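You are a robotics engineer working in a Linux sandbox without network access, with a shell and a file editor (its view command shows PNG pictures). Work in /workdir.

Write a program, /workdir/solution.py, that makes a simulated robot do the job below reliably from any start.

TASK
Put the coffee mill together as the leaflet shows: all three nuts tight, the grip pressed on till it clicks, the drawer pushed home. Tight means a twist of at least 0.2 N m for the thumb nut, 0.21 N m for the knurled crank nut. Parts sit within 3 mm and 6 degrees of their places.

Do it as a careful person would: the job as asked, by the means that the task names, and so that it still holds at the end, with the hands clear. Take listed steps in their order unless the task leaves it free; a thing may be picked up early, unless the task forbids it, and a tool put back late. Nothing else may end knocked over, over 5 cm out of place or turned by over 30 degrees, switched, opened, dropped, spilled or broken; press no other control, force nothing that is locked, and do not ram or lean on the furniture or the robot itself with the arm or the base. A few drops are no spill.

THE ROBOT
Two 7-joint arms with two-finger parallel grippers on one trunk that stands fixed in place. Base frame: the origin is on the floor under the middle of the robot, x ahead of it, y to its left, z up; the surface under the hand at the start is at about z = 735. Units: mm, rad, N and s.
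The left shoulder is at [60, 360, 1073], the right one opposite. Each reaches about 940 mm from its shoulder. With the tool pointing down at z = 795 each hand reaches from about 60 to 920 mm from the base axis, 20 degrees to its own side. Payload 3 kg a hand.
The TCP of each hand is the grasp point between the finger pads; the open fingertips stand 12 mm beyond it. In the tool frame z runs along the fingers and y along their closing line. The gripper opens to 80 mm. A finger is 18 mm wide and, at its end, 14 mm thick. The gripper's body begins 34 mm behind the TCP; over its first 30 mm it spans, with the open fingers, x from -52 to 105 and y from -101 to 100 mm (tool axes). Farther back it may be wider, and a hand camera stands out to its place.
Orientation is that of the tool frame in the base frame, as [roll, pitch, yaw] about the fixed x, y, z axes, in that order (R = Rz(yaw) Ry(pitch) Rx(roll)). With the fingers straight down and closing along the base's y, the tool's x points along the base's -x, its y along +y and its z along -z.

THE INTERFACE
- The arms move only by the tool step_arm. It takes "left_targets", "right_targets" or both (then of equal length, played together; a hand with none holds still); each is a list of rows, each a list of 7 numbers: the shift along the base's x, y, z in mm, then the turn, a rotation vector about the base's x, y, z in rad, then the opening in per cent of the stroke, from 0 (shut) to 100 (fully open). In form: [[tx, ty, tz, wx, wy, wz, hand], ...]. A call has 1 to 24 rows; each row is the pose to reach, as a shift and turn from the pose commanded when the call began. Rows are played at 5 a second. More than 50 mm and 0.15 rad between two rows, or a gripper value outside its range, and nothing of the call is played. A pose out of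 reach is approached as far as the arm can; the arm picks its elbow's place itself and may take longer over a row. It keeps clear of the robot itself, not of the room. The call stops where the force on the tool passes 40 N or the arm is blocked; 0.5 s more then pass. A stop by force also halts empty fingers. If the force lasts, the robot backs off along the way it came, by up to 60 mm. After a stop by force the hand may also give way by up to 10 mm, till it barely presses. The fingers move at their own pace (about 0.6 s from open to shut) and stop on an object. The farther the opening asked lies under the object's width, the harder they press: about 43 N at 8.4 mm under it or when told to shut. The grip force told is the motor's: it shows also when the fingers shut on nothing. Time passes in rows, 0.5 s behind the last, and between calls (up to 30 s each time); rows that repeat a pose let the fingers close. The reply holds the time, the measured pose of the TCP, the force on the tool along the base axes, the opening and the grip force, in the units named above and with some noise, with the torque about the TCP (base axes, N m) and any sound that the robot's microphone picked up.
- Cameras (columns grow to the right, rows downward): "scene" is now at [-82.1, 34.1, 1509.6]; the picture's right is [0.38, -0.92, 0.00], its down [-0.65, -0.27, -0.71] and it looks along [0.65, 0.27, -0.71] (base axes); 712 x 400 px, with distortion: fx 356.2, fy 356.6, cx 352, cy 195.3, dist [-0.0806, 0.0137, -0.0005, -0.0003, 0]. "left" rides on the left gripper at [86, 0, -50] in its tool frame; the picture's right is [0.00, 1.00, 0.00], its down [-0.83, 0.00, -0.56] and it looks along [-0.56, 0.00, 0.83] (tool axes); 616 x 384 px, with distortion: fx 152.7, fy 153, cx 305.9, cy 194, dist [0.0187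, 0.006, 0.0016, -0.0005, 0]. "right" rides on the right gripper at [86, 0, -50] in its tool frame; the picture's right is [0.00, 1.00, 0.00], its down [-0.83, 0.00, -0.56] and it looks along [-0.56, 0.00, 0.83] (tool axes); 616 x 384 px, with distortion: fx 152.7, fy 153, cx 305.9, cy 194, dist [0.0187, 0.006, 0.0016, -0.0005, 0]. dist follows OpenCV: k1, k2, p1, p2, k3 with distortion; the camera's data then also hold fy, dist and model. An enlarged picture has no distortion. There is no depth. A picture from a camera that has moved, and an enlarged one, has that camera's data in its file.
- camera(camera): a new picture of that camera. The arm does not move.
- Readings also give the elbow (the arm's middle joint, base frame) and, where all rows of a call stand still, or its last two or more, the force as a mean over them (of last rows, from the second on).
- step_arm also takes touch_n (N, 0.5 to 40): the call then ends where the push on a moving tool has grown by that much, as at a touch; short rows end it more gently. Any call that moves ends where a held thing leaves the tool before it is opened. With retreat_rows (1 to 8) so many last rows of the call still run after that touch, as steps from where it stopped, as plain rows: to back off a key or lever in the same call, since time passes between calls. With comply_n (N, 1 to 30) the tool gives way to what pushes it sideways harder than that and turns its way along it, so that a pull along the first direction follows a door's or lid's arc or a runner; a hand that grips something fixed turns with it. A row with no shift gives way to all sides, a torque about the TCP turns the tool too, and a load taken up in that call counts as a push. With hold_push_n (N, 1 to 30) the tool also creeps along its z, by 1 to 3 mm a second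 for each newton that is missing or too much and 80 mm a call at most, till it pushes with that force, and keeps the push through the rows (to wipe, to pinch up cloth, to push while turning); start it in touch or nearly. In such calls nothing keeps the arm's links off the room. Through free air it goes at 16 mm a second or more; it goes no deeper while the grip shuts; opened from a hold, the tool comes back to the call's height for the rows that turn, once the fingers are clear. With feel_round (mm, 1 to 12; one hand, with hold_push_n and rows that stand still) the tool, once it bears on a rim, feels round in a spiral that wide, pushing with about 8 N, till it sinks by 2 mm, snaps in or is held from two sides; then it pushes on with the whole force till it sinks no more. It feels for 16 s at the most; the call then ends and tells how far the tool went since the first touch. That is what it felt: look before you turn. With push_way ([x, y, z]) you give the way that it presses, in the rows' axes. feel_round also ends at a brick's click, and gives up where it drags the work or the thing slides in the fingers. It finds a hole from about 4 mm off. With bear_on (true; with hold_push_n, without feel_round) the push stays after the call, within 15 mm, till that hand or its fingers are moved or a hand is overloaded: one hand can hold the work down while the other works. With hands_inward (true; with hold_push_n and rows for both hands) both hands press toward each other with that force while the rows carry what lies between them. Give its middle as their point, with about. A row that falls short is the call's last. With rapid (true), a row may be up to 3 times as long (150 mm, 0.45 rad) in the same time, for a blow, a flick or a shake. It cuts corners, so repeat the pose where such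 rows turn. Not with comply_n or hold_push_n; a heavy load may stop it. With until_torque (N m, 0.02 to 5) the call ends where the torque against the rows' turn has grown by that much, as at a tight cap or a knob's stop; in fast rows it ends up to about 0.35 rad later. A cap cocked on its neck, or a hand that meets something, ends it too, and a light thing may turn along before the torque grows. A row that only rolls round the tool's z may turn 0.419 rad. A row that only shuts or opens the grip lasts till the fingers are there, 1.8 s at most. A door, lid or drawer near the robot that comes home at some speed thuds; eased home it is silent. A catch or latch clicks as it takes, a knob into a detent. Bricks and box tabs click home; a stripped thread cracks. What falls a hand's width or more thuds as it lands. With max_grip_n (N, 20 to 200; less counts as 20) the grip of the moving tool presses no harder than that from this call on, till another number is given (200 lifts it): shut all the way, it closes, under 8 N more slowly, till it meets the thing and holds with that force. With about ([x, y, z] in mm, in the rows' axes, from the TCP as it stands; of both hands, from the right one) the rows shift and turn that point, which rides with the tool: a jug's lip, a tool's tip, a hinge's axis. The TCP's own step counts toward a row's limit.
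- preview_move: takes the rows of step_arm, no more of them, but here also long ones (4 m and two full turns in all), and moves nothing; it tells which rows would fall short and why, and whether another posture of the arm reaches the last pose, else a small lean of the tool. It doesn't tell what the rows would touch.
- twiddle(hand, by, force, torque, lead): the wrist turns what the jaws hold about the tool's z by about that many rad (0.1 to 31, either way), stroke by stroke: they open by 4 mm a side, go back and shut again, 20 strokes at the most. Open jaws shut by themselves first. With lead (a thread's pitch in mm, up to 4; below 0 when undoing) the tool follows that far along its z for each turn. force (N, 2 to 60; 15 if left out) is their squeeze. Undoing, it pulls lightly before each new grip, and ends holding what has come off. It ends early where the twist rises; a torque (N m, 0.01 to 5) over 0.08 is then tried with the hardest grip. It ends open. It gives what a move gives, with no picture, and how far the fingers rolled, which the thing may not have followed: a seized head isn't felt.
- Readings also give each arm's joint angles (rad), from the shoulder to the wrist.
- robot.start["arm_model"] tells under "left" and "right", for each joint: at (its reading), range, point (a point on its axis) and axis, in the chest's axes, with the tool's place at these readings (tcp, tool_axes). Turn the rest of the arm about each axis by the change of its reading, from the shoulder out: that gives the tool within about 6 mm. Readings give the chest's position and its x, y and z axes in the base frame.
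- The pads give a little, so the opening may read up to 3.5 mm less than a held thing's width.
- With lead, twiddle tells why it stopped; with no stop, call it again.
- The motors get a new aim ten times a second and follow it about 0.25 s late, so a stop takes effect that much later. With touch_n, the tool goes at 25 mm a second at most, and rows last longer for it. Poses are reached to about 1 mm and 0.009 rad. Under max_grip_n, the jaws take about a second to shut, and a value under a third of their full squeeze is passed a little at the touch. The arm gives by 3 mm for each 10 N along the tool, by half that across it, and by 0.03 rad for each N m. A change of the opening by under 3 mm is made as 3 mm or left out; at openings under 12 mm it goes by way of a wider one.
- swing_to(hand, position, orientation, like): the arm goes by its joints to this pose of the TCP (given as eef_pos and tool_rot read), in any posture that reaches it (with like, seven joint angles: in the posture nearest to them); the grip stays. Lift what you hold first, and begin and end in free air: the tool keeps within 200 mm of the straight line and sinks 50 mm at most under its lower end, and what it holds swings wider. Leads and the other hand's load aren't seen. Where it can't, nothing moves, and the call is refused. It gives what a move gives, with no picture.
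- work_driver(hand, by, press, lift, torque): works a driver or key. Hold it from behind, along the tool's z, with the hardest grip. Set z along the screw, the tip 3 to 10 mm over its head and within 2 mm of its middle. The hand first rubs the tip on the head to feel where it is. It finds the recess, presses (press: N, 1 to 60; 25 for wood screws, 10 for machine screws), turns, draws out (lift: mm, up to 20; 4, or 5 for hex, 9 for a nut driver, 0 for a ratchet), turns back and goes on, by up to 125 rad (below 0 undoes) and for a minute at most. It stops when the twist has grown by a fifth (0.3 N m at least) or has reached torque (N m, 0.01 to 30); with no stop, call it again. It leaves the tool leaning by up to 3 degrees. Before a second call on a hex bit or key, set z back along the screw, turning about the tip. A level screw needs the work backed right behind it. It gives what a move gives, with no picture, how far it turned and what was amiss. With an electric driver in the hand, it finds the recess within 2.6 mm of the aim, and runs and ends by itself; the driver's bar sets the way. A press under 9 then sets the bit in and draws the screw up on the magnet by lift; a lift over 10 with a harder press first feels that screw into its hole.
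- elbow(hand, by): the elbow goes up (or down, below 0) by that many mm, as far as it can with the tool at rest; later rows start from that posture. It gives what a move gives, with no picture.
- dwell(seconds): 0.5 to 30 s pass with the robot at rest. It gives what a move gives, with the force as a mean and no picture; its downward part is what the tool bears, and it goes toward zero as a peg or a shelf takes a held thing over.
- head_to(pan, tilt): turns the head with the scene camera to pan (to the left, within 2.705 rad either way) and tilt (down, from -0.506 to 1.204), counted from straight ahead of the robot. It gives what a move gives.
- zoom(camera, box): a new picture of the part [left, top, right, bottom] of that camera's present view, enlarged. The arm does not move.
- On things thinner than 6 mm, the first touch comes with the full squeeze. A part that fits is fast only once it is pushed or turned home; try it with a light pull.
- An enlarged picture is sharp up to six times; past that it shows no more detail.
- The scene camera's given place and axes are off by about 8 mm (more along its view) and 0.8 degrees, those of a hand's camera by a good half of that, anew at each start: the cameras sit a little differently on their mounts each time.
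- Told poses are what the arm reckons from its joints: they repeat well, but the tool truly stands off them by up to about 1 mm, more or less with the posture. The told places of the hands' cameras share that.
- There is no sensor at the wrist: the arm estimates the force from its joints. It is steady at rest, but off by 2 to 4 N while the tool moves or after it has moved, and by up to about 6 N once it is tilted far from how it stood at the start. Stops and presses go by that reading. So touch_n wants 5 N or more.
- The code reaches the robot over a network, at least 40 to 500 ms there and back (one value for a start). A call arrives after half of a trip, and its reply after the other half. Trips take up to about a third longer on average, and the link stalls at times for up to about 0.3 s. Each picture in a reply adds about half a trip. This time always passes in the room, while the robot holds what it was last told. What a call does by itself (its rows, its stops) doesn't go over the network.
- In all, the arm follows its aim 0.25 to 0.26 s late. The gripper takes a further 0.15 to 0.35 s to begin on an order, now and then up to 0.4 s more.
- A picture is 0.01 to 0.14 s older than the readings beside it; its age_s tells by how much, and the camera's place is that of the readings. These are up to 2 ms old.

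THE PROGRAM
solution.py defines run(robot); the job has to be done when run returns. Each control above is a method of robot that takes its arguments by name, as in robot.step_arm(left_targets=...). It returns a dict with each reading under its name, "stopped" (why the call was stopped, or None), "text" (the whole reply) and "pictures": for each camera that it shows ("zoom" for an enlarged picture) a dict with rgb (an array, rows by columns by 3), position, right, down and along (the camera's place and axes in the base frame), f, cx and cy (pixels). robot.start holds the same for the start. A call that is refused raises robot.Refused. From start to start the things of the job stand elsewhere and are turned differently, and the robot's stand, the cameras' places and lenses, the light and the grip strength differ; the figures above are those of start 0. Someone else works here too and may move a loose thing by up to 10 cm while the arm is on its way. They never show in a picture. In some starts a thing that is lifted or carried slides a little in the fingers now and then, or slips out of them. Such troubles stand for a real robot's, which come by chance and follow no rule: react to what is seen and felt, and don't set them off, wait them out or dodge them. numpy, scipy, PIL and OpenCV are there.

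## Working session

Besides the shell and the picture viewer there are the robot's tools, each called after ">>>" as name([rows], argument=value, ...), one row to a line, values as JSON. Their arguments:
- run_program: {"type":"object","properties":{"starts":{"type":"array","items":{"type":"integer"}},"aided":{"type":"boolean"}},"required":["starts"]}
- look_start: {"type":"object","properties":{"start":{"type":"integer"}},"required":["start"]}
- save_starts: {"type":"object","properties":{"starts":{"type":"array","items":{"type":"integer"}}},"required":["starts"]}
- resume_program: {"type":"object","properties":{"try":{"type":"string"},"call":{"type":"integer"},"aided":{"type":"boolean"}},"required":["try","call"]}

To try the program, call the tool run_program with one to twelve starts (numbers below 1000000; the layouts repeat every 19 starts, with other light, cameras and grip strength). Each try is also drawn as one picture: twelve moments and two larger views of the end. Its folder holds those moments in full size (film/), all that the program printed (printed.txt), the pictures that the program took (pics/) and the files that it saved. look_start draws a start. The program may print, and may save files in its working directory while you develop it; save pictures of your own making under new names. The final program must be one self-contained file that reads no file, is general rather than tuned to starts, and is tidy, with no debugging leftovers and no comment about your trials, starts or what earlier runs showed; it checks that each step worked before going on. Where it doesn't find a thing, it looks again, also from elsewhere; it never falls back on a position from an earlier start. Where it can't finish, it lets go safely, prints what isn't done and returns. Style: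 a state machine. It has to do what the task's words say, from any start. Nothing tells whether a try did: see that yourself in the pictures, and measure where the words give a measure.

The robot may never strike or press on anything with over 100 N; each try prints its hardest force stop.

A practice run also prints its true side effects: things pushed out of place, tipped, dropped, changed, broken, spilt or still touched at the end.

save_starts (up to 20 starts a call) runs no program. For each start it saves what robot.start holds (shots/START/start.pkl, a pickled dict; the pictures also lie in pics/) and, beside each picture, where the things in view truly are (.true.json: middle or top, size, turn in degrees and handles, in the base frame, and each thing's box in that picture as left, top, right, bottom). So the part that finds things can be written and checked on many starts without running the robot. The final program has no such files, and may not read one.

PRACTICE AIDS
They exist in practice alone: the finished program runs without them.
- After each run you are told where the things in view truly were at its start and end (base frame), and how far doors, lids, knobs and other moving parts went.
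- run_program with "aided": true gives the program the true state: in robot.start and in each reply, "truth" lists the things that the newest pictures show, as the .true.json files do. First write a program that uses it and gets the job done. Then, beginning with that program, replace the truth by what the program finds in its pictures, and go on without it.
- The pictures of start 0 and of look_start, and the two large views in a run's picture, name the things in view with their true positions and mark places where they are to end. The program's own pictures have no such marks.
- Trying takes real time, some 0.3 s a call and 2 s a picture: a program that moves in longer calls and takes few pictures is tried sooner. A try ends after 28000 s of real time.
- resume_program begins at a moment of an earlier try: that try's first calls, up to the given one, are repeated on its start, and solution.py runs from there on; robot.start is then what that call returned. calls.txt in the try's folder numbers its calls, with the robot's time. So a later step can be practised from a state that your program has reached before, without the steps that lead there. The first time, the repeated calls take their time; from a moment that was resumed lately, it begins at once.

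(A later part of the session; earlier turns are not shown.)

```bash
cd /workdir && cat src/g_job.py
```

```text
# ---------------------------------------------------------------- planning, looking and handling

IN_HAND = np.array([3, 0.3, 3, 0.02, 0.1, 0.02])
FIXED = (0.15, 0.15, 0.15, 0.002, 0.002, 0.002)
ON_SEAT = (0.7, 0.7, 3, 0.03, 0.03, 0.05)
THREAD_PITCH, STROKE = 1.0, 0.6
THUMB_TWIST, SNUG_TWIST, CRANK_TWIST = 0.32, 0.25, 0.5


class Lost(Trouble):
    """A thing is not where it was thought to be."""

    def __init__(self, thing, how="is not where it was"):
        super().__init__(f"the {thing.kind} {how}")
        self.thing = thing


class Awry(Trouble):
    """A held part has shifted so far that its pose is not known."""


class Plan(NamedTuple):
    cost: float
    arm: Arm = None
    grasp: Grasp = None
    goal: np.ndarray = None     # the seat, in the frame of what the part sits on, or a place on the table
    direct: bool = True


def best_of(plans):
    return min([Plan(np.inf), *plans], key=lambda plan: plan.cost)


class Skills:
    def __init__(self, robot):
        self.robot, self.reading = robot, robot.start
        self.arms = [Arm(self, "left"), Arm(self, "right")]
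        self.things = {}
        self.top, self.missing, self.snapped = None, [], False

    def call(self, name, **arguments):
        try:
            reply = getattr(self.robot, name)(**arguments)
        except self.robot.Refused as refusal:
            raise Trouble(f"the robot refused: {refusal}")
        if "left_eef_pos" in reply:
            self.reading = reply
        self.snapped |= any(line.startswith("heard") and ("snap" in line or "click" in line) for line in reply["text"].splitlines())
        return reply

    def standing(self, *without):
        """The things whose places are known."""
        return [thing for thing in self.things.values()
                if thing not in without and (thing.on_mill or thing not in self.missing)]

    def cloud(self, *without):
        return np.vstack([thing.cloud for thing in self.standing(*without) if thing.held is None])

    def other(self, arm):
        return self.arms[arm is self.arms[0]]

    def base(self, part):
        return self.things[STEPS[part.name][0]]

    def park(self, arm):
        if arm.off(arm.rest) > 30:
            arm.move(*route(arm, arm.rest, self.cloud()), arm.rest, within=15)
        if arm.wound():
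            arm.unfold()

    def travel(self, arm, goal):
        """Takes a hand to a pose, coming down slowly; the other arm gets out of the way first."""
        if "helper" not in self.things:
            self.park(self.other(arm))
            if arm.wound():
                self.park(arm)
        arm.move(*route(arm, goal, self.cloud()), within=20)
        if arm.off(goal) > 1.5:
            arm.move(goal, pace=12, touch_n=15)

    # ------------------------------------------------------------ planning

    def make_plan(self, part):
        """The best way to fit a part, or else to set it down so that it can be taken up better."""
        cloud, how, known = self.cloud(part), part.handling, {}

        def cost(arm, T, grasp, wider=15, least=3.0, rises=(0, 45, 100)):
            T, opening = T @ grasp.T, grasp.width + wider
            key = (arm.side, opening, (np.round(T, 2) + 0.0).tobytes())
            if key not in known:
                known[key] = trouble_at(arm, T, opening, cloud, least, rises) + tilt_of(T @ DOWN)
            return known[key]

        def seatings(arm, grasp):
            for turn in ROUND if tipped(part.T) else how.turns:
                seat = STEPS[part.name][1] @ flat(yaw=turn)
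                T = self.base(part).T @ seat
                if part.kind == "drawer":
                    yield Plan(cost(arm, T @ flat(y=-DRAWER_CLEAR), grasp)
                               + cost(arm, T @ flat(y=-DRAWER_HELD), grasp, rises=(0, 45)), arm, grasp, seat)
                else:
                    yield Plan(cost(arm, raised(T, max(how.deep, 0) + 3), grasp, 8, 0.2), arm, grasp, seat)

        def rightings(arm, grasp):
            """Ways to set a tipped part down so that it falls upright, or from its head onto its side."""
            for pitch in PITCHES:
                T = grounded(part.shape, hold(pitch=pitch) @ inv(grasp.T), TABLE)
                T = raised(T, max(0, TABLE + 17 - (T @ grasp.T)[2, 3]))
                for spot, yaw in product(spots[:3], ROUND[::2]) if tilt_of(T) < tilt_of(part.T) - 1.15 else ():
                    goal = flat(*spot, 0, yaw) @ T
                    yield Plan(cost(arm, goal, grasp), arm, grasp, goal, False)

        def finish(T):
            return best_of(plan._replace(cost=plan.cost + cost(plan.arm, T, plan.grasp)) for plan in endings)

        spots = list(self.free_spots(part, cloud))
        grasps, carries, ways = how.grasps, how.carries, seatings
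        if tipped(part.T):
            carries = []
            if part.kind != "hopper" or part.T[2, 2] < -0.7:
                grasps, ways = part.turning_grasps(), seatings if part.kind == "spindle" else rightings
        endings = [plan for plan in (best_of(ways(arm, grasp)) for arm in self.arms for grasp in grasps) if plan.arm]
        best = finish(part.T)
        if best.cost < 9 or not endings or part.kind == "spindle" and not tipped(part.T):
            return best
        takes = [Plan(cost(arm, part.T, grasp) + 3 * (grasp.width < 10), arm, grasp) for arm in self.arms for grasp in grasps + carries]
        takes = sorted((plan for plan in takes if np.isfinite(plan.cost)), key=lambda plan: plan.cost)[:6]
        relay = Plan(np.inf)
        for spot, yaw in product(spots, ROUND[::2]):
            T = flat(*spot, 0, yaw) @ part.set_on_table(tipped(part.T))
            then = finish(T).cost
            if then < min(relay.cost, best.cost - 3):
                relay = best_of([relay] + [Plan(take.cost + cost(take.arm, T, take.grasp) + then, take.arm, take.grasp, T, False)
                                           for take in takes])
        return relay if relay.arm else best

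    def rate_spots(self, part, cloud, spots):
        """How roomy and how handy for both arms places on the table are, and whether the part fits there."""
        radius = np.linalg.norm((part.cloud - part.middle)[:, :2], axis=1).max()
        room = cKDTree(cloud[:, :2]).query(spots)[0] - radius
        tall = cKDTree(cloud[cloud[:, 2] > TABLE + 40, :2]).query(spots)[0]
        edge = inside_by(self.top, spots) - radius
        far = np.max([np.linalg.norm(spots - arm.shoulder[:2], axis=-1) for arm in self.arms], 0)
        score = np.minimum(room, 50) + np.minimum(tall, 130) / 2 + np.minimum(edge, 70) - np.maximum(far, 690) / 3
        return score, (room > 15) & (edge > 15)

    def free_spots(self, part, cloud, count=5):
        (x0, y0), (x1, y1) = self.top.min(0), self.top.max(0)
        spots = np.stack(np.meshgrid(np.arange(x0, x1, 15), np.arange(y0, y1, 15)), -1).reshape(-1, 2)
        score, fits = self.rate_spots(part, cloud, spots)
        score[~fits] = -np.inf
        while count and np.isfinite(score.max()):
            spot, count = spots[score.argmax()], count - 1
            score[np.linalg.norm(spots - spot, axis=1) < 80] = -np.inf
            yield spot

    def shove_plan(self, part):
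        """The best stroke of the shut fingertips that pushes a hemmed-in part towards open table."""
        others, cloud, points, middle = self.cloud(part), self.cloud(), part.cloud[:, :2], part.middle[:2]
        tree, plans, steps = cKDTree(others[:, :2]), [], np.arange(0, 130, 10)
        for heading in ROUND:
            way, side = rot((0, 0, heading))[:2, :2].T
            path = points + way * steps[:, None, None]
            edge, brushes = inside_by(self.top, path).min(1), np.cumsum((tree.query(path)[0] < 3).mean(1))
            worth = self.rate_spots(part, others, middle + way * steps[:, None])[0]
            gain = np.where((edge >= min(20, edge[0])) & (brushes < 0.6), (worth - worth[0]) / 5 - 6 * brushes, 0)
            behind = ((points - middle)[abs((points - middle) @ side) < 12] @ way).min() - 21
            for arm, yaw, pitch in product(self.arms, ROUND[::2], PITCHES) if gain.max() > 0 else ():
                start = hold(*middle + behind * way, TABLE + 17, yaw, pitch)
                cost = trouble_at(arm, start, 0, cloud, 2)
                for k in range(3, len(steps), 3) if np.isfinite(cost) else ():
                    end = flat(*(steps[k] + 10) * way) @ start
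                    if gain[k] <= 0 or not np.isfinite(trouble_at(arm, end, 0, others, 2, (0,))):
                        break
                    plans.append(Plan(cost / 2 - gain[k], arm, goal=(start, end)))
        return best_of(plans)

    def way_down(self, arm):
        """A plan to put the load out of the hand: the spindle into its block, any other part onto the table."""
        part, cloud = arm.load, self.cloud()
        if part.kind == "spindle":
            places = [raised(self.things["block"].T, BLOCK)]
        else:
            places = [flat(*spot) @ part.set_on_table(tipped(part.T)) for spot in self.free_spots(part, cloud)]
        goals = [about(flat(*middle_of(part.shape, T)), (0, 0, yaw)) @ T for T in places for yaw in ROUND[::2]]
        return best_of(Plan(trouble_at(arm, raised(T, 3) @ inv(part.held), arm.width + 14, cloud, 3), arm, goal=T, direct=False)
                       for T in goals)

    def vantage(self, arms, point, far, earlier=(), side=None):
        """Brings a hand's camera to look at a point from that far, by choice from one side and not as it did earlier."""
        cloud, plans = self.cloud(), []
        for arm, yaw, pitch in product(arms, ROUND[::2], (0, 0.35)):
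            T = hold(*point, yaw, pitch) @ flat(far / 6 - 28, 0, -far)
            eye = (T @ arm.mount)[:3, 3]
            hidden = to_segment(cloud, eye, point + 30 * unit(eye - point)).min() < 15
            hidden += 2 * (side is not None and unit(eye - point) @ side < 0.15)
            stale = sum(max(0, 1 - np.linalg.norm(eye - view.T[:3, 3]) / 250) for view in earlier)
            way = np.linalg.norm((T - arm.T)[:3, 3]) / 400
            plans.append(Plan(trouble_at(arm, T, 80, cloud, 10, (0, 30)) + 4 * hidden + 6 * stale + pitch + way, arm, goal=T))
        _, arm, _, T, _ = best_of(plans)
        if arm:
            arm.opening = arm.opening if arm.load else 80
            self.travel(arm, T)
        return arm

    def mill_shift(self, helper):
        """The shortest free slide over the table that brings the crank's end within the helping hand's reach."""
        case, mounted = self.things["case"], [thing for thing in self.things.values() if thing.on_mill]
        loose, foot = self.cloud(*mounted), Box(*case.shape.ends.T)
        for far, aside in product(range(0, 160, 10), (0, -0.3, 0.3, -0.6, 0.6, -0.9, 0.9)):
            way = -rot((0, 0, helper.bearing(case.T) + aside))[:2, 0]
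            T = flat(*far * way) @ case.T
            if self.crank_stop(helper, T @ STEPS["spindle"][1] @ STEPS["crank"][1]).cost < 3 and (far == 0 or (
                    inside_by(self.top, apply(T, corners_of(foot))).min() > 10
                    and min(foot.distance(apply(inv(flat(*s * way) @ case.T), loose)).min() for s in range(10, far + 1, 10)) > 12)):
                return far * way
        return np.zeros(2)

    def pushing_pose(self, arm, home):
        """The pose, in the drawer's frame, in which the shut fingertips best push on its knob."""
        cloud, found = self.cloud(self.things["drawer"]), []
        for yaw, lean in product(ROUND[abs(np.sin(ROUND)) > 0.6], (0.3, 0.45, 0.6, 0.75, 0.9)):
            T = pose(turn=rot((lean, 0, 0))) @ hold(yaw=yaw)
            tips = apply(T, corners_of(Box(8.5, 12, (0, 11.5))))
            T = pose(KNOB - tips[tips[:, 1] > tips[:, 1].max() - 1].mean(0)) @ T
            found.append(Plan(2 * abs(np.cos(yaw)) + trouble_at(arm, home @ T, 0, cloud, 3, (0,))
                              + trouble_at(arm, home @ flat(y=-DRAWER_HELD - 20) @ T, 0, cloud, 3), arm, goal=T))
        if best_of(found).arm is None:
            raise Trouble("the hand has no room in front of the drawer")
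        return best_of(found).goal

    # ------------------------------------------------------------ looking over the table

    def survey(self, ahead, aside):
        """Finds the table's top and what stands on it, from three stations high over it."""
        camera = camera_pose(self.robot.start["pictures"]["scene"])
        middle = camera[1, 3] + camera[1, 2] * (TABLE - camera[2, 3]) / camera[2, 2]
        main, other = self.arms if middle > 0 else self.arms[::-1]
        stations, wides = [], []
        for arm, offset in ((other, -310), (main, 390), (main, 40)):
            arm.move(raised(arm.T, max(0, TABLE + 350 - arm.T[2, 3])),
                     flat(ahead, middle + main.sign * (offset + aside), TABLE + 350) @ DOWN, rest=1)
            arm.calibrated = arm.calibrated or arm.calibrate()
            stations.append(arm.overlook())
            wides.append([arm.zoom(arm.lens.centre + (0, 50), 0.55)])
            if arm is other:
                arm.move(raised(arm.T, arm.rest[2, 3] - arm.T[2, 3]), arm.rest)
        chart = Chart(stations, (320, middle - 780), (960, middle + 780))
        wide = Chart(wides, (500, middle - 700), (1010, middle + 800))
        self.top = chart.table_top()
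        chart.allowed = inside_by(self.top, chart.cells) > 8
        found = {kind: facing(T, stations) for kind, T in chart.find(["case"], 2)}
        if not found:
            raise Trouble("the case is not to be seen")
        wide.explain(SHAPES["case"], found["case"])
        found.update(wide.find(["leaflet"], 5))
        if "leaflet" not in found:
            raise Trouble("the leaflet is not to be seen")
        chart.explain(SHAPES["leaflet"], found["leaflet"])
        found.update(chart.find(["drawer", "hopper", "bridge", "stand", "crank", "ring"], 3))
        found.update(chart.find(["thumb1", "thumb2", "grip", "knurled"], 5, chart.clutter(5)))
        if "stand" in found:
            found.update(block=found["stand"], spindle=raised(found["stand"], BLOCK))
        self.things = {name: Thing(name, found.get(name, found["case"])) for name in ("case", "leaflet", "block", *STEPS)}
        self.missing = [self.things[name] for name in STEPS if name not in found]

    def seek(self, thing):
        """Looks for a thing, first round its last place and then all over the table; tells whether it was found."""
        arms, earlier, tried = [arm for arm in self.arms if arm.load] or self.arms, [], []
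        (x0, y0), (x1, y1) = self.top.min(0), self.top.max(0)
        spots = [thing.middle[:2]] * 3 + [self.things["case"].T[:2, 3]] * 2
        for spot in spots + [(0.6 * x0 + 0.4 * x1, y) for y in np.linspace(y0 + 120, y1 - 120, 5)]:
            arm = self.vantage(arms, np.r_[spot, TABLE], 320, earlier)
            if arm:
                views = arm.overlook()
                earlier.append(views[0])
                if self.spot_mill(views) if thing.kind == "case" else self.spot_part(arms, thing, views, np.array(spot), tried):
< truncated lines 280-432 >
...art, (0, a, 0)) for a in np.arange(0, 0.19 if part.kind == "crank" else 0.01, 0.02)]
        turns = spins(part.kind, start) if part.kind == "spindle" else droops
        starts = search(part.shape, start, [view], (way, 0 * way), out / 2 + 4, 1, turns)
        T, share = best_fit(part.shape, starts[:2], [view], spread)
        note(f"inspect {part.name} {share:.2f}", inv(seat) @ T)
        if share < 0.42:
            raise Lost(part, "is not in its seat")
        part.T = T
        return (T - seat)[:3, 3] @ way

    def look_again(self, arm, part, seat):
        """Looks from other sides for a part that was not seen in its seat; tells whether it is there."""
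        earlier = [arm.picture(part.middle, 50)]
        for _ in range(2):
            with suppress(Lost):
                if self.vantage([arm], part.middle, 110, earlier):
                    earlier.append(arm.picture(part.middle, 50))
                    self.inspect(arm, part, seat)
                    return True
        return False

    # ------------------------------------------------------------ handling

    def get_clear(self, arm):
        """Lifts a hand from whatever it was doing; a drawer is first drawn out of the case."""
        part, case = arm.load, self.things["case"]
        if arm.off(arm.rest) > 30:
            if not part:
                arm.jaws(min(max(arm.opening, arm.width + 10), 80))
            elif part.kind == "drawer":
                x, y, z = (inv(case.T @ STEPS["drawer"][1]) @ arm.T @ part.held)[:3, 3]
                if abs(x) < 15 and z < 15 and -100 < y < 0:
                    arm.go(flat(*(-100 - y) * case.T[:2, 1]) @ arm.T, pace=5)
            arm.go(raised(arm.T, max(0, TABLE + 230 - arm.T[2, 3])), pace=12)
        self.free_crank(self.other(arm))

    def hover(self, part, grasp, extra=0):
        """The hand's pose over a grasp, with the fingertips just clear of the part."""
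        T = part.T @ grasp.T
        return raised(T, part.cloud[:, 2].max() + 18 - T[2, 3] + extra)

    def approach(self, arm, part, grasp):
        """Looks closely at a part and what the hand will pass; returns the view and how far any of them was off."""
        arm.opening = grasp.width + 15
        self.travel(arm, self.hover(part, grasp, 60))
        near = [thing for thing in self.standing(part, self.things["leaflet"]) if not thing.sighted
                and np.delete(gaps(arm, part.T @ grasp.T, arm.opening, thing.cloud), -4).min() < 14]
        before = [thing.cloud for thing in (part, *near)]
        view = self.locate(arm, part)
        for thing in near:
            with suppress(Lost):
                self.locate(arm, thing)
        return view, max(abs(thing.cloud - cloud).max() for thing, cloud in zip((part, *near), before))

    def pick(self, arm, part, grasp, earlier):
        arm.move(self.hover(part, grasp), pace=12, touch_n=12)
        self.locate(arm, part, [earlier])
        if arm.go(part.T @ grasp.T, pace=5, touch_n=9):
            raise Lost(part, "is not free to be taken")
        arm.jaws(0)
        if abs(arm.width - grasp.width) > 2.5:
            raise Lost(part, "is not between the fingers")
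        part.held, part.width, part.share, arm.load = inv(arm.T) @ part.T, arm.width, 0.85, part
        if part.kind != "hopper":
            view = self.portrait(arm, part, part.T)
            T, share = refine(part.shape, part.T, [view], (1, 1, 0.15, 0.01, 0.01, 0.05), pose(part.T[:3, 3]))
            part.held, part.share = inv(arm.T) @ T, max(share, 0.6)
        arm.move(raised(arm.T, 30), pace=10)
        self.check_load(arm)

    def release(self, arm, wider=9):
        part = arm.load
        part.T = arm.T @ part.held
        part.held = arm.load = None
        arm.jaws(arm.width + wider)

    def set_down(self, arm, T):
        part = arm.load
        self.travel(arm, raised(T @ inv(part.held), 25))
        with suppress(Awry):
            self.check_load(arm)
        arm.move(raised(T @ inv(part.held), 10), pace=8)
        arm.go(raised(T @ inv(part.held), -1.5), pace=2, touch_n=6)
        self.release(arm, 14)
        part.T = T
        arm.move(raised(arm.T, 60), pace=15)

    def shove(self, arm, thing, start, end):
        arm.opening = 0
        self.travel(arm, start)
        arm.go(end, pace=4, touch_n=10)
        thing.T = flat(*(arm.T - start)[:2, 3]) @ thing.T
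        arm.move(raised(arm.T, 50), pace=12)

    def lower(self, arm, seat):
        """Lowers the load onto its seat; where it catches, it is lifted and tried again along a fine spiral."""
        part = arm.load
        base, how, rise = self.base(part), part.handling, part.handling.rise

        def left():
            return (inv(base.T @ seat) @ arm.T @ part.held)[2, 3]

        self.travel(arm, raised(base.T @ seat @ inv(part.held), rise + 1))
        for pecks in (12, 25, 45):
            self.check_load(arm)
            self.sight_seat(arm, part)
            aim = spot = centre = base.T @ seat @ inv(part.held)
            arm.move(raised(aim, rise), pace=8)
            peck, caught = 0, np.inf
            while peck < pecks:
                arm.go(raised(aim, how.deep), pace=1.6, touch_n=9 if peck % 2 else 6)
                note(f"down {peck}", inv(base.T @ seat) @ arm.T @ part.held)
                if left() < how.drop:
                    break
                if left() < caught - 0.8:
                    peck, caught, centre = 0, left(), spot
                peck += 1
                spot = flat(*0.32 * peck ** 0.5 * rot((0, 0, 2.4 * peck))[0, :2]) @ centre
                aim = about(base.T @ seat, (0, 0, SWAY.get(part.kind, 0) * peck ** 0.5 * (0, 1, -1)[peck % 3])) @ spot
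                arm.go(raised(aim, left() + 2.5))
            self.check_load(arm)
            note("seen", inv(base.T @ seat) @ arm.T @ part.held)
            if left() < how.drop and tilt_of(part.T) < 0.08:
                return
            rise = min(how.rise, left() + 8)
            arm.move(raised(arm.T, rise - left()), pace=5)
        raise Trouble(f"the {part.kind} does not go onto its seat")

    def slide_in(self, arm, seat):
        """Sets the drawer's back end into the case's opening and slides it part of the way in."""
        part, case = arm.load, self.things["case"]

        def out(far, high=1.0):
            return case.T @ seat @ flat(0, -far, high) @ inv(part.held)

        self.travel(arm, out(DRAWER_CLEAR, 4))
        for _ in range(4):
            self.check_load(arm)
            self.sight_seat(arm, part)
            arm.move(out(97, 2.5), out(95), pace=8)
            arm.go(out(DRAWER_HELD), pace=3, touch_n=6)
            note("slid", inv(case.T @ seat) @ arm.T @ part.held)
            self.check_load(arm)
            self.sight_seat(arm, part)
            note("seen", inv(case.T @ seat) @ arm.T @ part.held)
            if (inv(case.T @ seat) @ part.T)[1, 3] > -DRAWER_HELD - 10:
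                return
            arm.move(out(100), pace=5)
        raise Trouble("the drawer does not go into the case")

    def tighten(self, arm, nut, seat, turn):
        """Runs a nut down its thread by calls of `turn`, till it sits and the twist has risen."""
        (grasp, width), tight = nut.handling.grasps[0], False
        for _ in range(7):
            self.travel(arm, raised(self.base(nut).T @ seat @ grasp, 32))
            left = self.inspect(arm, nut, seat)
            if tight and left < 2.5:
                return
            arm.opening, goal = width + 12, self.base(nut).T @ seat
            if arm.go(flat(*nut.T[:2, 3] - goal[:2, 3], max(left - 2, 0)) @ goal @ grasp, pace=5, touch_n=9):
                raise Trouble("the hand does not get round the nut")
            tight = turn(arm)
            arm.go(raised(arm.T, 25), pace=12)
        raise Trouble(f"the {nut.kind} nut does not come tight")

    def twiddle(self, arm):
        """Turns a thumb nut by up to three turns; tells whether it came tight."""
        stop = self.call("twiddle", hand=arm.side, by=19.0, force=35, torque=THUMB_TWIST, lead=THREAD_PITCH)["stopped"]
        arm.opening = arm.width
        arm.unwind()
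        return "twist" in (stop or "") or "too hard" in (stop or "")

    def ratchet(self, arm):
        """Turns the crank nut in strokes so short that the hand stays clear of the helping one."""
        middle, wide = arm.T, arm.opening

        def stroke(twist):
            arm.go(middle @ flat(yaw=-STROKE))
            arm.jaws(0)
            stop = arm.go(middle @ flat(z=0.4, yaw=STROKE), swing=0.12, until_torque=twist)
            note(f"stroke {twist} {stop and stop[:60]} {arm.read('wrist_torque')} {arm.force} {arm.width}", inv(middle) @ arm.T)
            arm.jaws(wide)
            return "torque" in (stop or "")

        strokes = stops = 0
        while stops < 3 and (stops or strokes < 16):
            if stops:
                stroke(CRANK_TWIST)
            stops = stops + 1 if stroke(SNUG_TWIST) else 0
            strokes += 1
        arm.go(middle)
        return stops == 3

    def crank_stop(self, arm, crank):
        """Where a hand's shut fingertips best stand in the way of the crank's end."""
        yaw, plans = arm.bearing(crank), []
        for aside in (0, -0.35, 0.35):
            if abs(wrap(yaw + aside + PI - yaw_of(crank))) > 0.33:
                goal = flat(*crank[:3, 3], yaw + aside) @ hold(-91, 0, 12, -aside, -0.9)
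                plans.append(Plan(strain(arm, goal) + abs(aside), arm, goal=goal))
        return best_of(plans)

    def block_crank(self, arm):
        """Sets a hand as a stop for the crank, so that the spindle cannot turn along with its nut."""
        goal = self.crank_stop(arm, self.things["crank"].T).goal
        if goal is None:
            raise Trouble("the free hand does not reach the crank")
        arm.opening = 0
        self.travel(arm, goal @ flat(z=-80))
        self.things["helper"] = Thing("helper", goal)
        arm.move(goal @ flat(z=-25), pace=12)
        arm.move(goal, pace=5, touch_n=12)

    def free_crank(self, arm):
        if "helper" in self.things:
            self.park(self.other(arm))
            arm.move(arm.T @ flat(z=-100), pace=12)
            del self.things["helper"]

    def sight_crank(self, arm):
        """Measures which way the crank points, from over its nut; returns the hand's pose round that nut."""
        crank, nut = self.things["crank"], self.things["knurled"]
        grasp = flat(yaw=arm.bearing(nut.T) + arm.sign * TWIST_MIDDLE) @ nut.handling.grasps[0].T
        self.travel(arm, raised(pose(nut.T[:3, 3]) @ grasp, 70))
        self.sight_mill(arm, nut.T[:3, 3])
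        hub = flat(*(self.base(crank).T @ STEPS["crank"][1])[:3, 3])
        view = self.view(arm, hub[:3, 3], 95, crank)
        droops, spread = ((0,), (1, 1, 0.3, 0.004, 0.004, 0.03)) if nut.done else ((0, 0.1), (1, 1, 0.5, 0.01, 0.05, 0.03))
        turns = [about(hub, (0, 0, yaw)) @ about(hub, (0, droop, 0)) for yaw in np.arange(0, 2 * PI, 0.03) for droop in droops]
        T, share = best_fit(crank.shape, search(crank.shape, hub, [view], XY, 1, 1, turns)[:3], [view], spread)
        if share < 0.45:
            raise Trouble("the crank is not to be seen")
        crank.T = T
        return pose(nut.T[:3, 3]) @ grasp

    def align_crank(self, arm):
        """Turns the crank by its tight nut till it lies along the bridge."""
        case, crank, wide = self.things["case"], self.things["crank"], HANDLING["knurled"].grasps[0].width + 12
        for _ in range(5):
            arm.opening = wide
            middle = self.sight_crank(arm)
            turn = wrap(yaw_of(case.T) - yaw_of(crank.T))
            note(f"crank off {np.degrees(turn):.1f}", crank.T)
            if abs(turn) < 0.04:
                crank.T = flat(*crank.T[:3, 3], yaw_of(crank.T))
                return
            arm.move(raised(middle, 30) @ flat(yaw=turn / 2), pace=12)
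            if arm.go(middle @ flat(yaw=turn / 2), pace=5, touch_n=9):
                raise Trouble("the hand does not get round the nut")
            arm.jaws(0)
            arm.go(middle @ flat(yaw=-turn / 2), swing=0.08, until_torque=SNUG_TWIST)
            arm.jaws(wide)
            arm.go(raised(arm.T, 30), pace=12)
        raise Trouble("the crank does not come to lie along the bridge")

    def drag_mill(self, arm, shift):
        """Slides the mill over the table by its bridge."""
        case, cloud = self.things["case"], self.cloud()
        grasp = min((hold(side * 31, 0, SHOULDER + 14.5, (side < 0) * PI) for side in (-1, 1)), key=lambda T: strain(arm, case.T @ T))
        arm.opening = 34
        self.travel(arm, raised(case.T @ grasp, 45))
        self.sight_mill(arm, (case.T @ grasp)[:3, 3])
        if arm.go(case.T @ grasp, pace=5, touch_n=9):
            raise Trouble("the hand does not get round the bridge")
        arm.jaws(0)
        start = arm.T
        arm.go(raised(start, 3), flat(*shift, 3) @ start, flat(*shift) @ start, pace=4)
        note(f"dragged {arm.force}", inv(start) @ arm.T)
        arm.jaws(34)
        self.shift_mill(flat(*(arm.T - start)[:2, 3]) @ case.T)
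        arm.move(raised(arm.T, 45), pace=12)
        self.sight_mill(arm, (case.T @ grasp)[:3, 3])

    def press_on(self, arm, grip, seat, grasp):
        """Takes hold of the grip on its pin and presses it down, harder each time, till it clicks."""
        arm.opening = grasp.width + 12
        self.travel(arm, raised(self.base(grip).T @ seat @ grasp.T, 40))
        left = self.inspect(arm, grip, seat)
        goal = self.base(grip).T @ seat @ grasp.T
        if arm.go(raised(goal, max(left, 0)), pace=5, touch_n=9):
            raise Trouble("the hand does not get round the grip")
        arm.jaws(0)
        for push in (13, 20, 27, 33):
            arm.go(raised(goal, -16), pace=1.2, touch_n=push)
            note(f"pressed {push} {arm.force} {self.snapped}", inv(goal) @ arm.T)
            if self.snapped:
                break
        arm.jaws(grasp.width + 12)
        arm.move(raised(arm.T, 40), pace=12)
        if not self.snapped:
            raise Trouble("the grip does not click")

    def push_home(self, arm, drawer, seat):
        """Pushes on the drawer's knob with the shut fingers till the drawer is in."""
        case = self.things["case"]
        for force in (7, 14, 25):
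            home = case.T @ seat
            push = self.pushing_pose(arm, home)
            start = home @ flat(y=-np.linalg.norm((drawer.T - home)[:2, 3]) - 14) @ push
            arm.opening = 0
            self.travel(arm, start)
            arm.go(home @ flat(y=0.3 * force) @ push, pace=4, touch_n=force)
            note(f"pushed {force}", inv(home) @ arm.T @ inv(push))
            arm.move(start, raised(start, 45), pace=12)
            self.vantage([arm], apply(home, KNOB), 150, side=-home[:3, 1])
            if self.inspect(arm, drawer, seat) < 1.5:
                return
        raise Trouble("the drawer does not go home")
```

```bash
cd /workdir && sed -n 276,436p src/g_job.py
```

```text
            if arm:
                views = arm.overlook()
                earlier.append(views[0])
                if self.spot_mill(views) if thing.kind == "case" else self.spot_part(arms, thing, views, np.array(spot), tried):
                    return True
        return False

    def spot_mill(self, views):
        case, shape = self.things["case"], self.mill()[0]
        starts = search(shape, case.T, views, XY, 120, 3, [about(case.T, (0, 0, a * 0.05)) for a in range(-6, 7)])
        T, share = best_fit(shape, starts[:2], views, ON_TABLE)
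        if share > 0.55:
            self.shift_mill(T)
        return share > 0.55

    def spot_part(self, arms, part, views, around, tried):
        """Tries what no known thing explains in these views as the part, and looks closely at the likeliest places."""
        chart = Chart([views], around - 260, around + 260)
        chart.allowed = inside_by(self.top, chart.cells) > 12
        in_block = part.kind == "spindle" and part.width is None
        for thing in self.standing(*[self.things["block"]] * in_block):
            chart.explain(thing.shape, thing.T)
        reach = np.linalg.norm(np.ptp(part.shape.ends, axis=0)) / 2
        spots = chart.clutter(6) + [middle_of(part.shape, T) * (1, 1, 0) + (0, 0, TABLE)
                                    for T in chart.guesses("stand" if part.kind == "spindle" else part.kind, 2)]
        rated = [(score - np.linalg.norm(spot[:2] - around) / 1200, middle_of(part.shape, T) if score > 0.3 else spot)
                 for spot in spots for score, T in recognise(part.kind, spot, views, 12 + reach / 3, 2.5)[:1]]
        before = len(tried)
        for _, point in sorted(rated, key=lambda pair: -pair[0]):
            near = [np.linalg.norm(point - other) < 12 + reach / 2 for other in tried]
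            if len(tried) < before + 3 and sum(near) < 2 and not any(near[before:]):
                tried.append(point)
                if self.identify(arms, part, point, reach):
                    return True
        return False

    def identify(self, arms, part, point, reach):
        """Looks closely at a point from two sides; tells whether the part is there, and takes its pose."""
        arm = self.vantage(arms, point, 70 + reach)
        if arm is None:
            return False
        first, spot = self.view(arm, point, reach + 22, part), np.r_[point[:2], TABLE]
        fits = recognise(part.kind, spot, [first], 14, 1)[:3]
        if all(score < 0.65 for score, _ in fits):
            fits += recognise(part.kind, spot, [first], 8 + reach / 2, 2, leaning=True)[:3]
        score, T = max(fits, key=lambda fit: fit[0], default=(0, part.T))
        point = middle_of(part.shape, T)
        arm = score > 0.4 and self.vantage(arms, point, 70 + reach, [first])
        if not arm:
            return False
        score, T = confirm(part.kind, [T for score, T in fits if score > 0.3], first, self.view(arm, point, reach + 22, part))
        if score > 0.4:
            part.T, part.sighted = T, True
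            if part.kind == "spindle" and tilt_of(T) < 0.05:
                self.things["block"].T = raised(T, -BLOCK)
        return score > 0.4

    # ------------------------------------------------------------ close looks

    def view(self, arm, point, radius, *subjects):
        """A close picture round a point, with all that may hide the subjects."""
        view = arm.picture(point, radius)
        if arm.load:
            arm.load.T = arm.T @ arm.load.held
        view.blinds += [(thing.shape, thing.T) for thing in self.standing(*subjects) if np.linalg.norm(thing.T[:2, 3] - point[:2]) < 220]
        return view

    def portrait(self, arm, thing, T):
        ends = thing.shape.ends
        radius = np.linalg.norm(ends[1] - ends[0]) * 0.36 + (32 if thing.kind == "knurled" else 8)
        return self.view(arm, apply(T, ends.mean(0)), radius, thing)

    def locate(self, arm, thing, earlier=()):
        """Measures where a loose thing stands; earlier views of it make that finer."""
        view, shape = self.portrait(arm, thing, thing.T), thing.shape
        turns = spins(thing.kind, thing.T)[:1 if thing.sighted else None]
        T, share = settle(shape, search(shape, thing.T, [view], XY, 4 if earlier else 14, 1, turns)[0], [view])
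        if share < 0.45 or not thing.sighted and not tinted(thing.kind, T, [view]):
            raise Lost(thing)
        if earlier and np.linalg.norm((T - thing.T)[:3, 3]) < 1.5:
            T, share = settle(shape, T, [*earlier, view], (4, 3, 2.5))
        thing.T, thing.sighted = T, True
        return view

    def check_load(self, arm):
        """Measures how the load now lies in the fingers."""
        part = arm.load
        if not arm.holds():
            raise Lost(part, "has left the fingers")
        T = arm.T @ part.held
        view = self.portrait(arm, part, T)
        pivot = arm.T @ pose((0, 0, 5))
        pinched = part.kind == "hopper"
        spread = (3, 0.6, 3, 0.1, 0.1, 0.1) if pinched else IN_HAND
        _, unmoved = refine(part.shape, T, [view], FIXED, pivot, reaches=(2.5, 2.5))
        found, share = refine(part.shape, T, [view], spread, pivot)
        if max(share, unmoved) < 0.85 * part.share:
            others = (-0.1, 0, 0.1) if pinched else (0,)
            turns = [about(pivot, (a, b, c)) for a in others for b in np.arange(-6, 7) * 0.06 for c in others]
            starts = search(part.shape, T, [view], arm.T[:3, [0, 2]].T, 8, 1, turns)[:3]
            found, share = best_fit(part.shape, [found] + starts, [view], spread, pivot)
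        if max(share, unmoved) < 0.5 * part.share:
            raise Awry(f"the {part.kind} lies awry in the fingers")
        if share > unmoved + 0.06:
            part.held = inv(arm.T) @ found
        part.T = arm.T @ part.held

    def mill(self):
        """The shape of the case with the parts that stand still on it, and these things."""
        mounted = [thing for thing in self.things.values() if thing.on_mill and thing.kind not in ("crank", "grip")]
        return Solid(*[Placed(thing.shape, inv(self.things["case"].T) @ thing.T) for thing in mounted]), mounted

    def sight_mill(self, arm, point):
        """Measures where the mill now stands, from a picture that holds its middle and a point."""
        case, (shape, mounted) = self.things["case"], self.mill()
        middle = apply(case.T, (0, 0, DECK))
        view = self.view(arm, (point + middle) / 2, 55 + np.linalg.norm(point - middle) / 3, *mounted)
        spread = (2, 2, 0.25, 0.001, 0.001, 0.03)
        T, share = refine(shape, case.T, [view], spread)
        if share < 0.68:
            starts = search(shape, case.T, [view], XY, 15, 1.5, [about(case.T, (0, 0, a * 0.04)) for a in range(-4, 5)])
            T, share = best_fit(shape, [T] + starts[:2], [view], spread)
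        if share < 0.5:
            raise Lost(case)
        self.shift_mill(T)
        case.sighted = True

    def shift_mill(self, T):
        change = T @ inv(self.things["case"].T)
        for thing in self.things.values():
            if thing.on_mill:
                thing.T = change @ thing.T

    def sight_seat(self, arm, part):
        """Measures where a part's seat now is."""
        base = self.base(part)
        point = (base.T @ STEPS[part.name][1])[:3, 3] + (0, 0, 12)
        self.sight_mill(arm, point)
        if base.kind == "crank" or part.kind == "crank" and arm.load:
            radius, step = (45, 0.02) if base.kind == "crank" else (17, 0.05)
            view = self.view(arm, point, radius, base)
            starts = search(base.shape, base.T, [view], XY, 0.5, 0.5, [about(base.T, (0, 0, a * step)) for a in range(-15, 16)])
            T, share = best_fit(base.shape, starts[:3], [view], (0.3, 0.3, 0.3, 0.005, 0.005, 1.5 * step))
            if share < 0.4:
                raise Trouble(f"the {base.kind} is not to be seen")
            base.T = T

    def inspect(self, arm, part, seat):
        """Measures how far out of its seat a part that was let go stands."""
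        self.sight_seat(arm, part)
        seat = self.base(part).T @ seat
        way = -seat[:3, 1] if part.kind == "drawer" else seat[:3, 2]
        out = max((part.T - seat)[:3, 3] @ way, 0)
        start = pose(way * out / 2) @ seat @ flat(yaw=yaw_of(inv(seat) @ part.T))
        view = self.portrait(arm, part, start)
        spread = (0.7, 3, 0.7, 0.01, 0.01, 0.02) if part.kind == "drawer" else ON_SEAT
        droops = [about(start, (0, a, 0)) for a in np.arange(0, 0.19 if part.kind == "crank" else 0.01, 0.02)]
        turns = spins(part.kind, start) if part.kind == "spindle" else droops
        starts = search(part.shape, start, [view], (way, 0 * way), out / 2 + 4, 1, turns)
        T, share = best_fit(part.shape, starts[:2], [view], spread)
        note(f"inspect {part.name} {share:.2f}", inv(seat) @ T)
```

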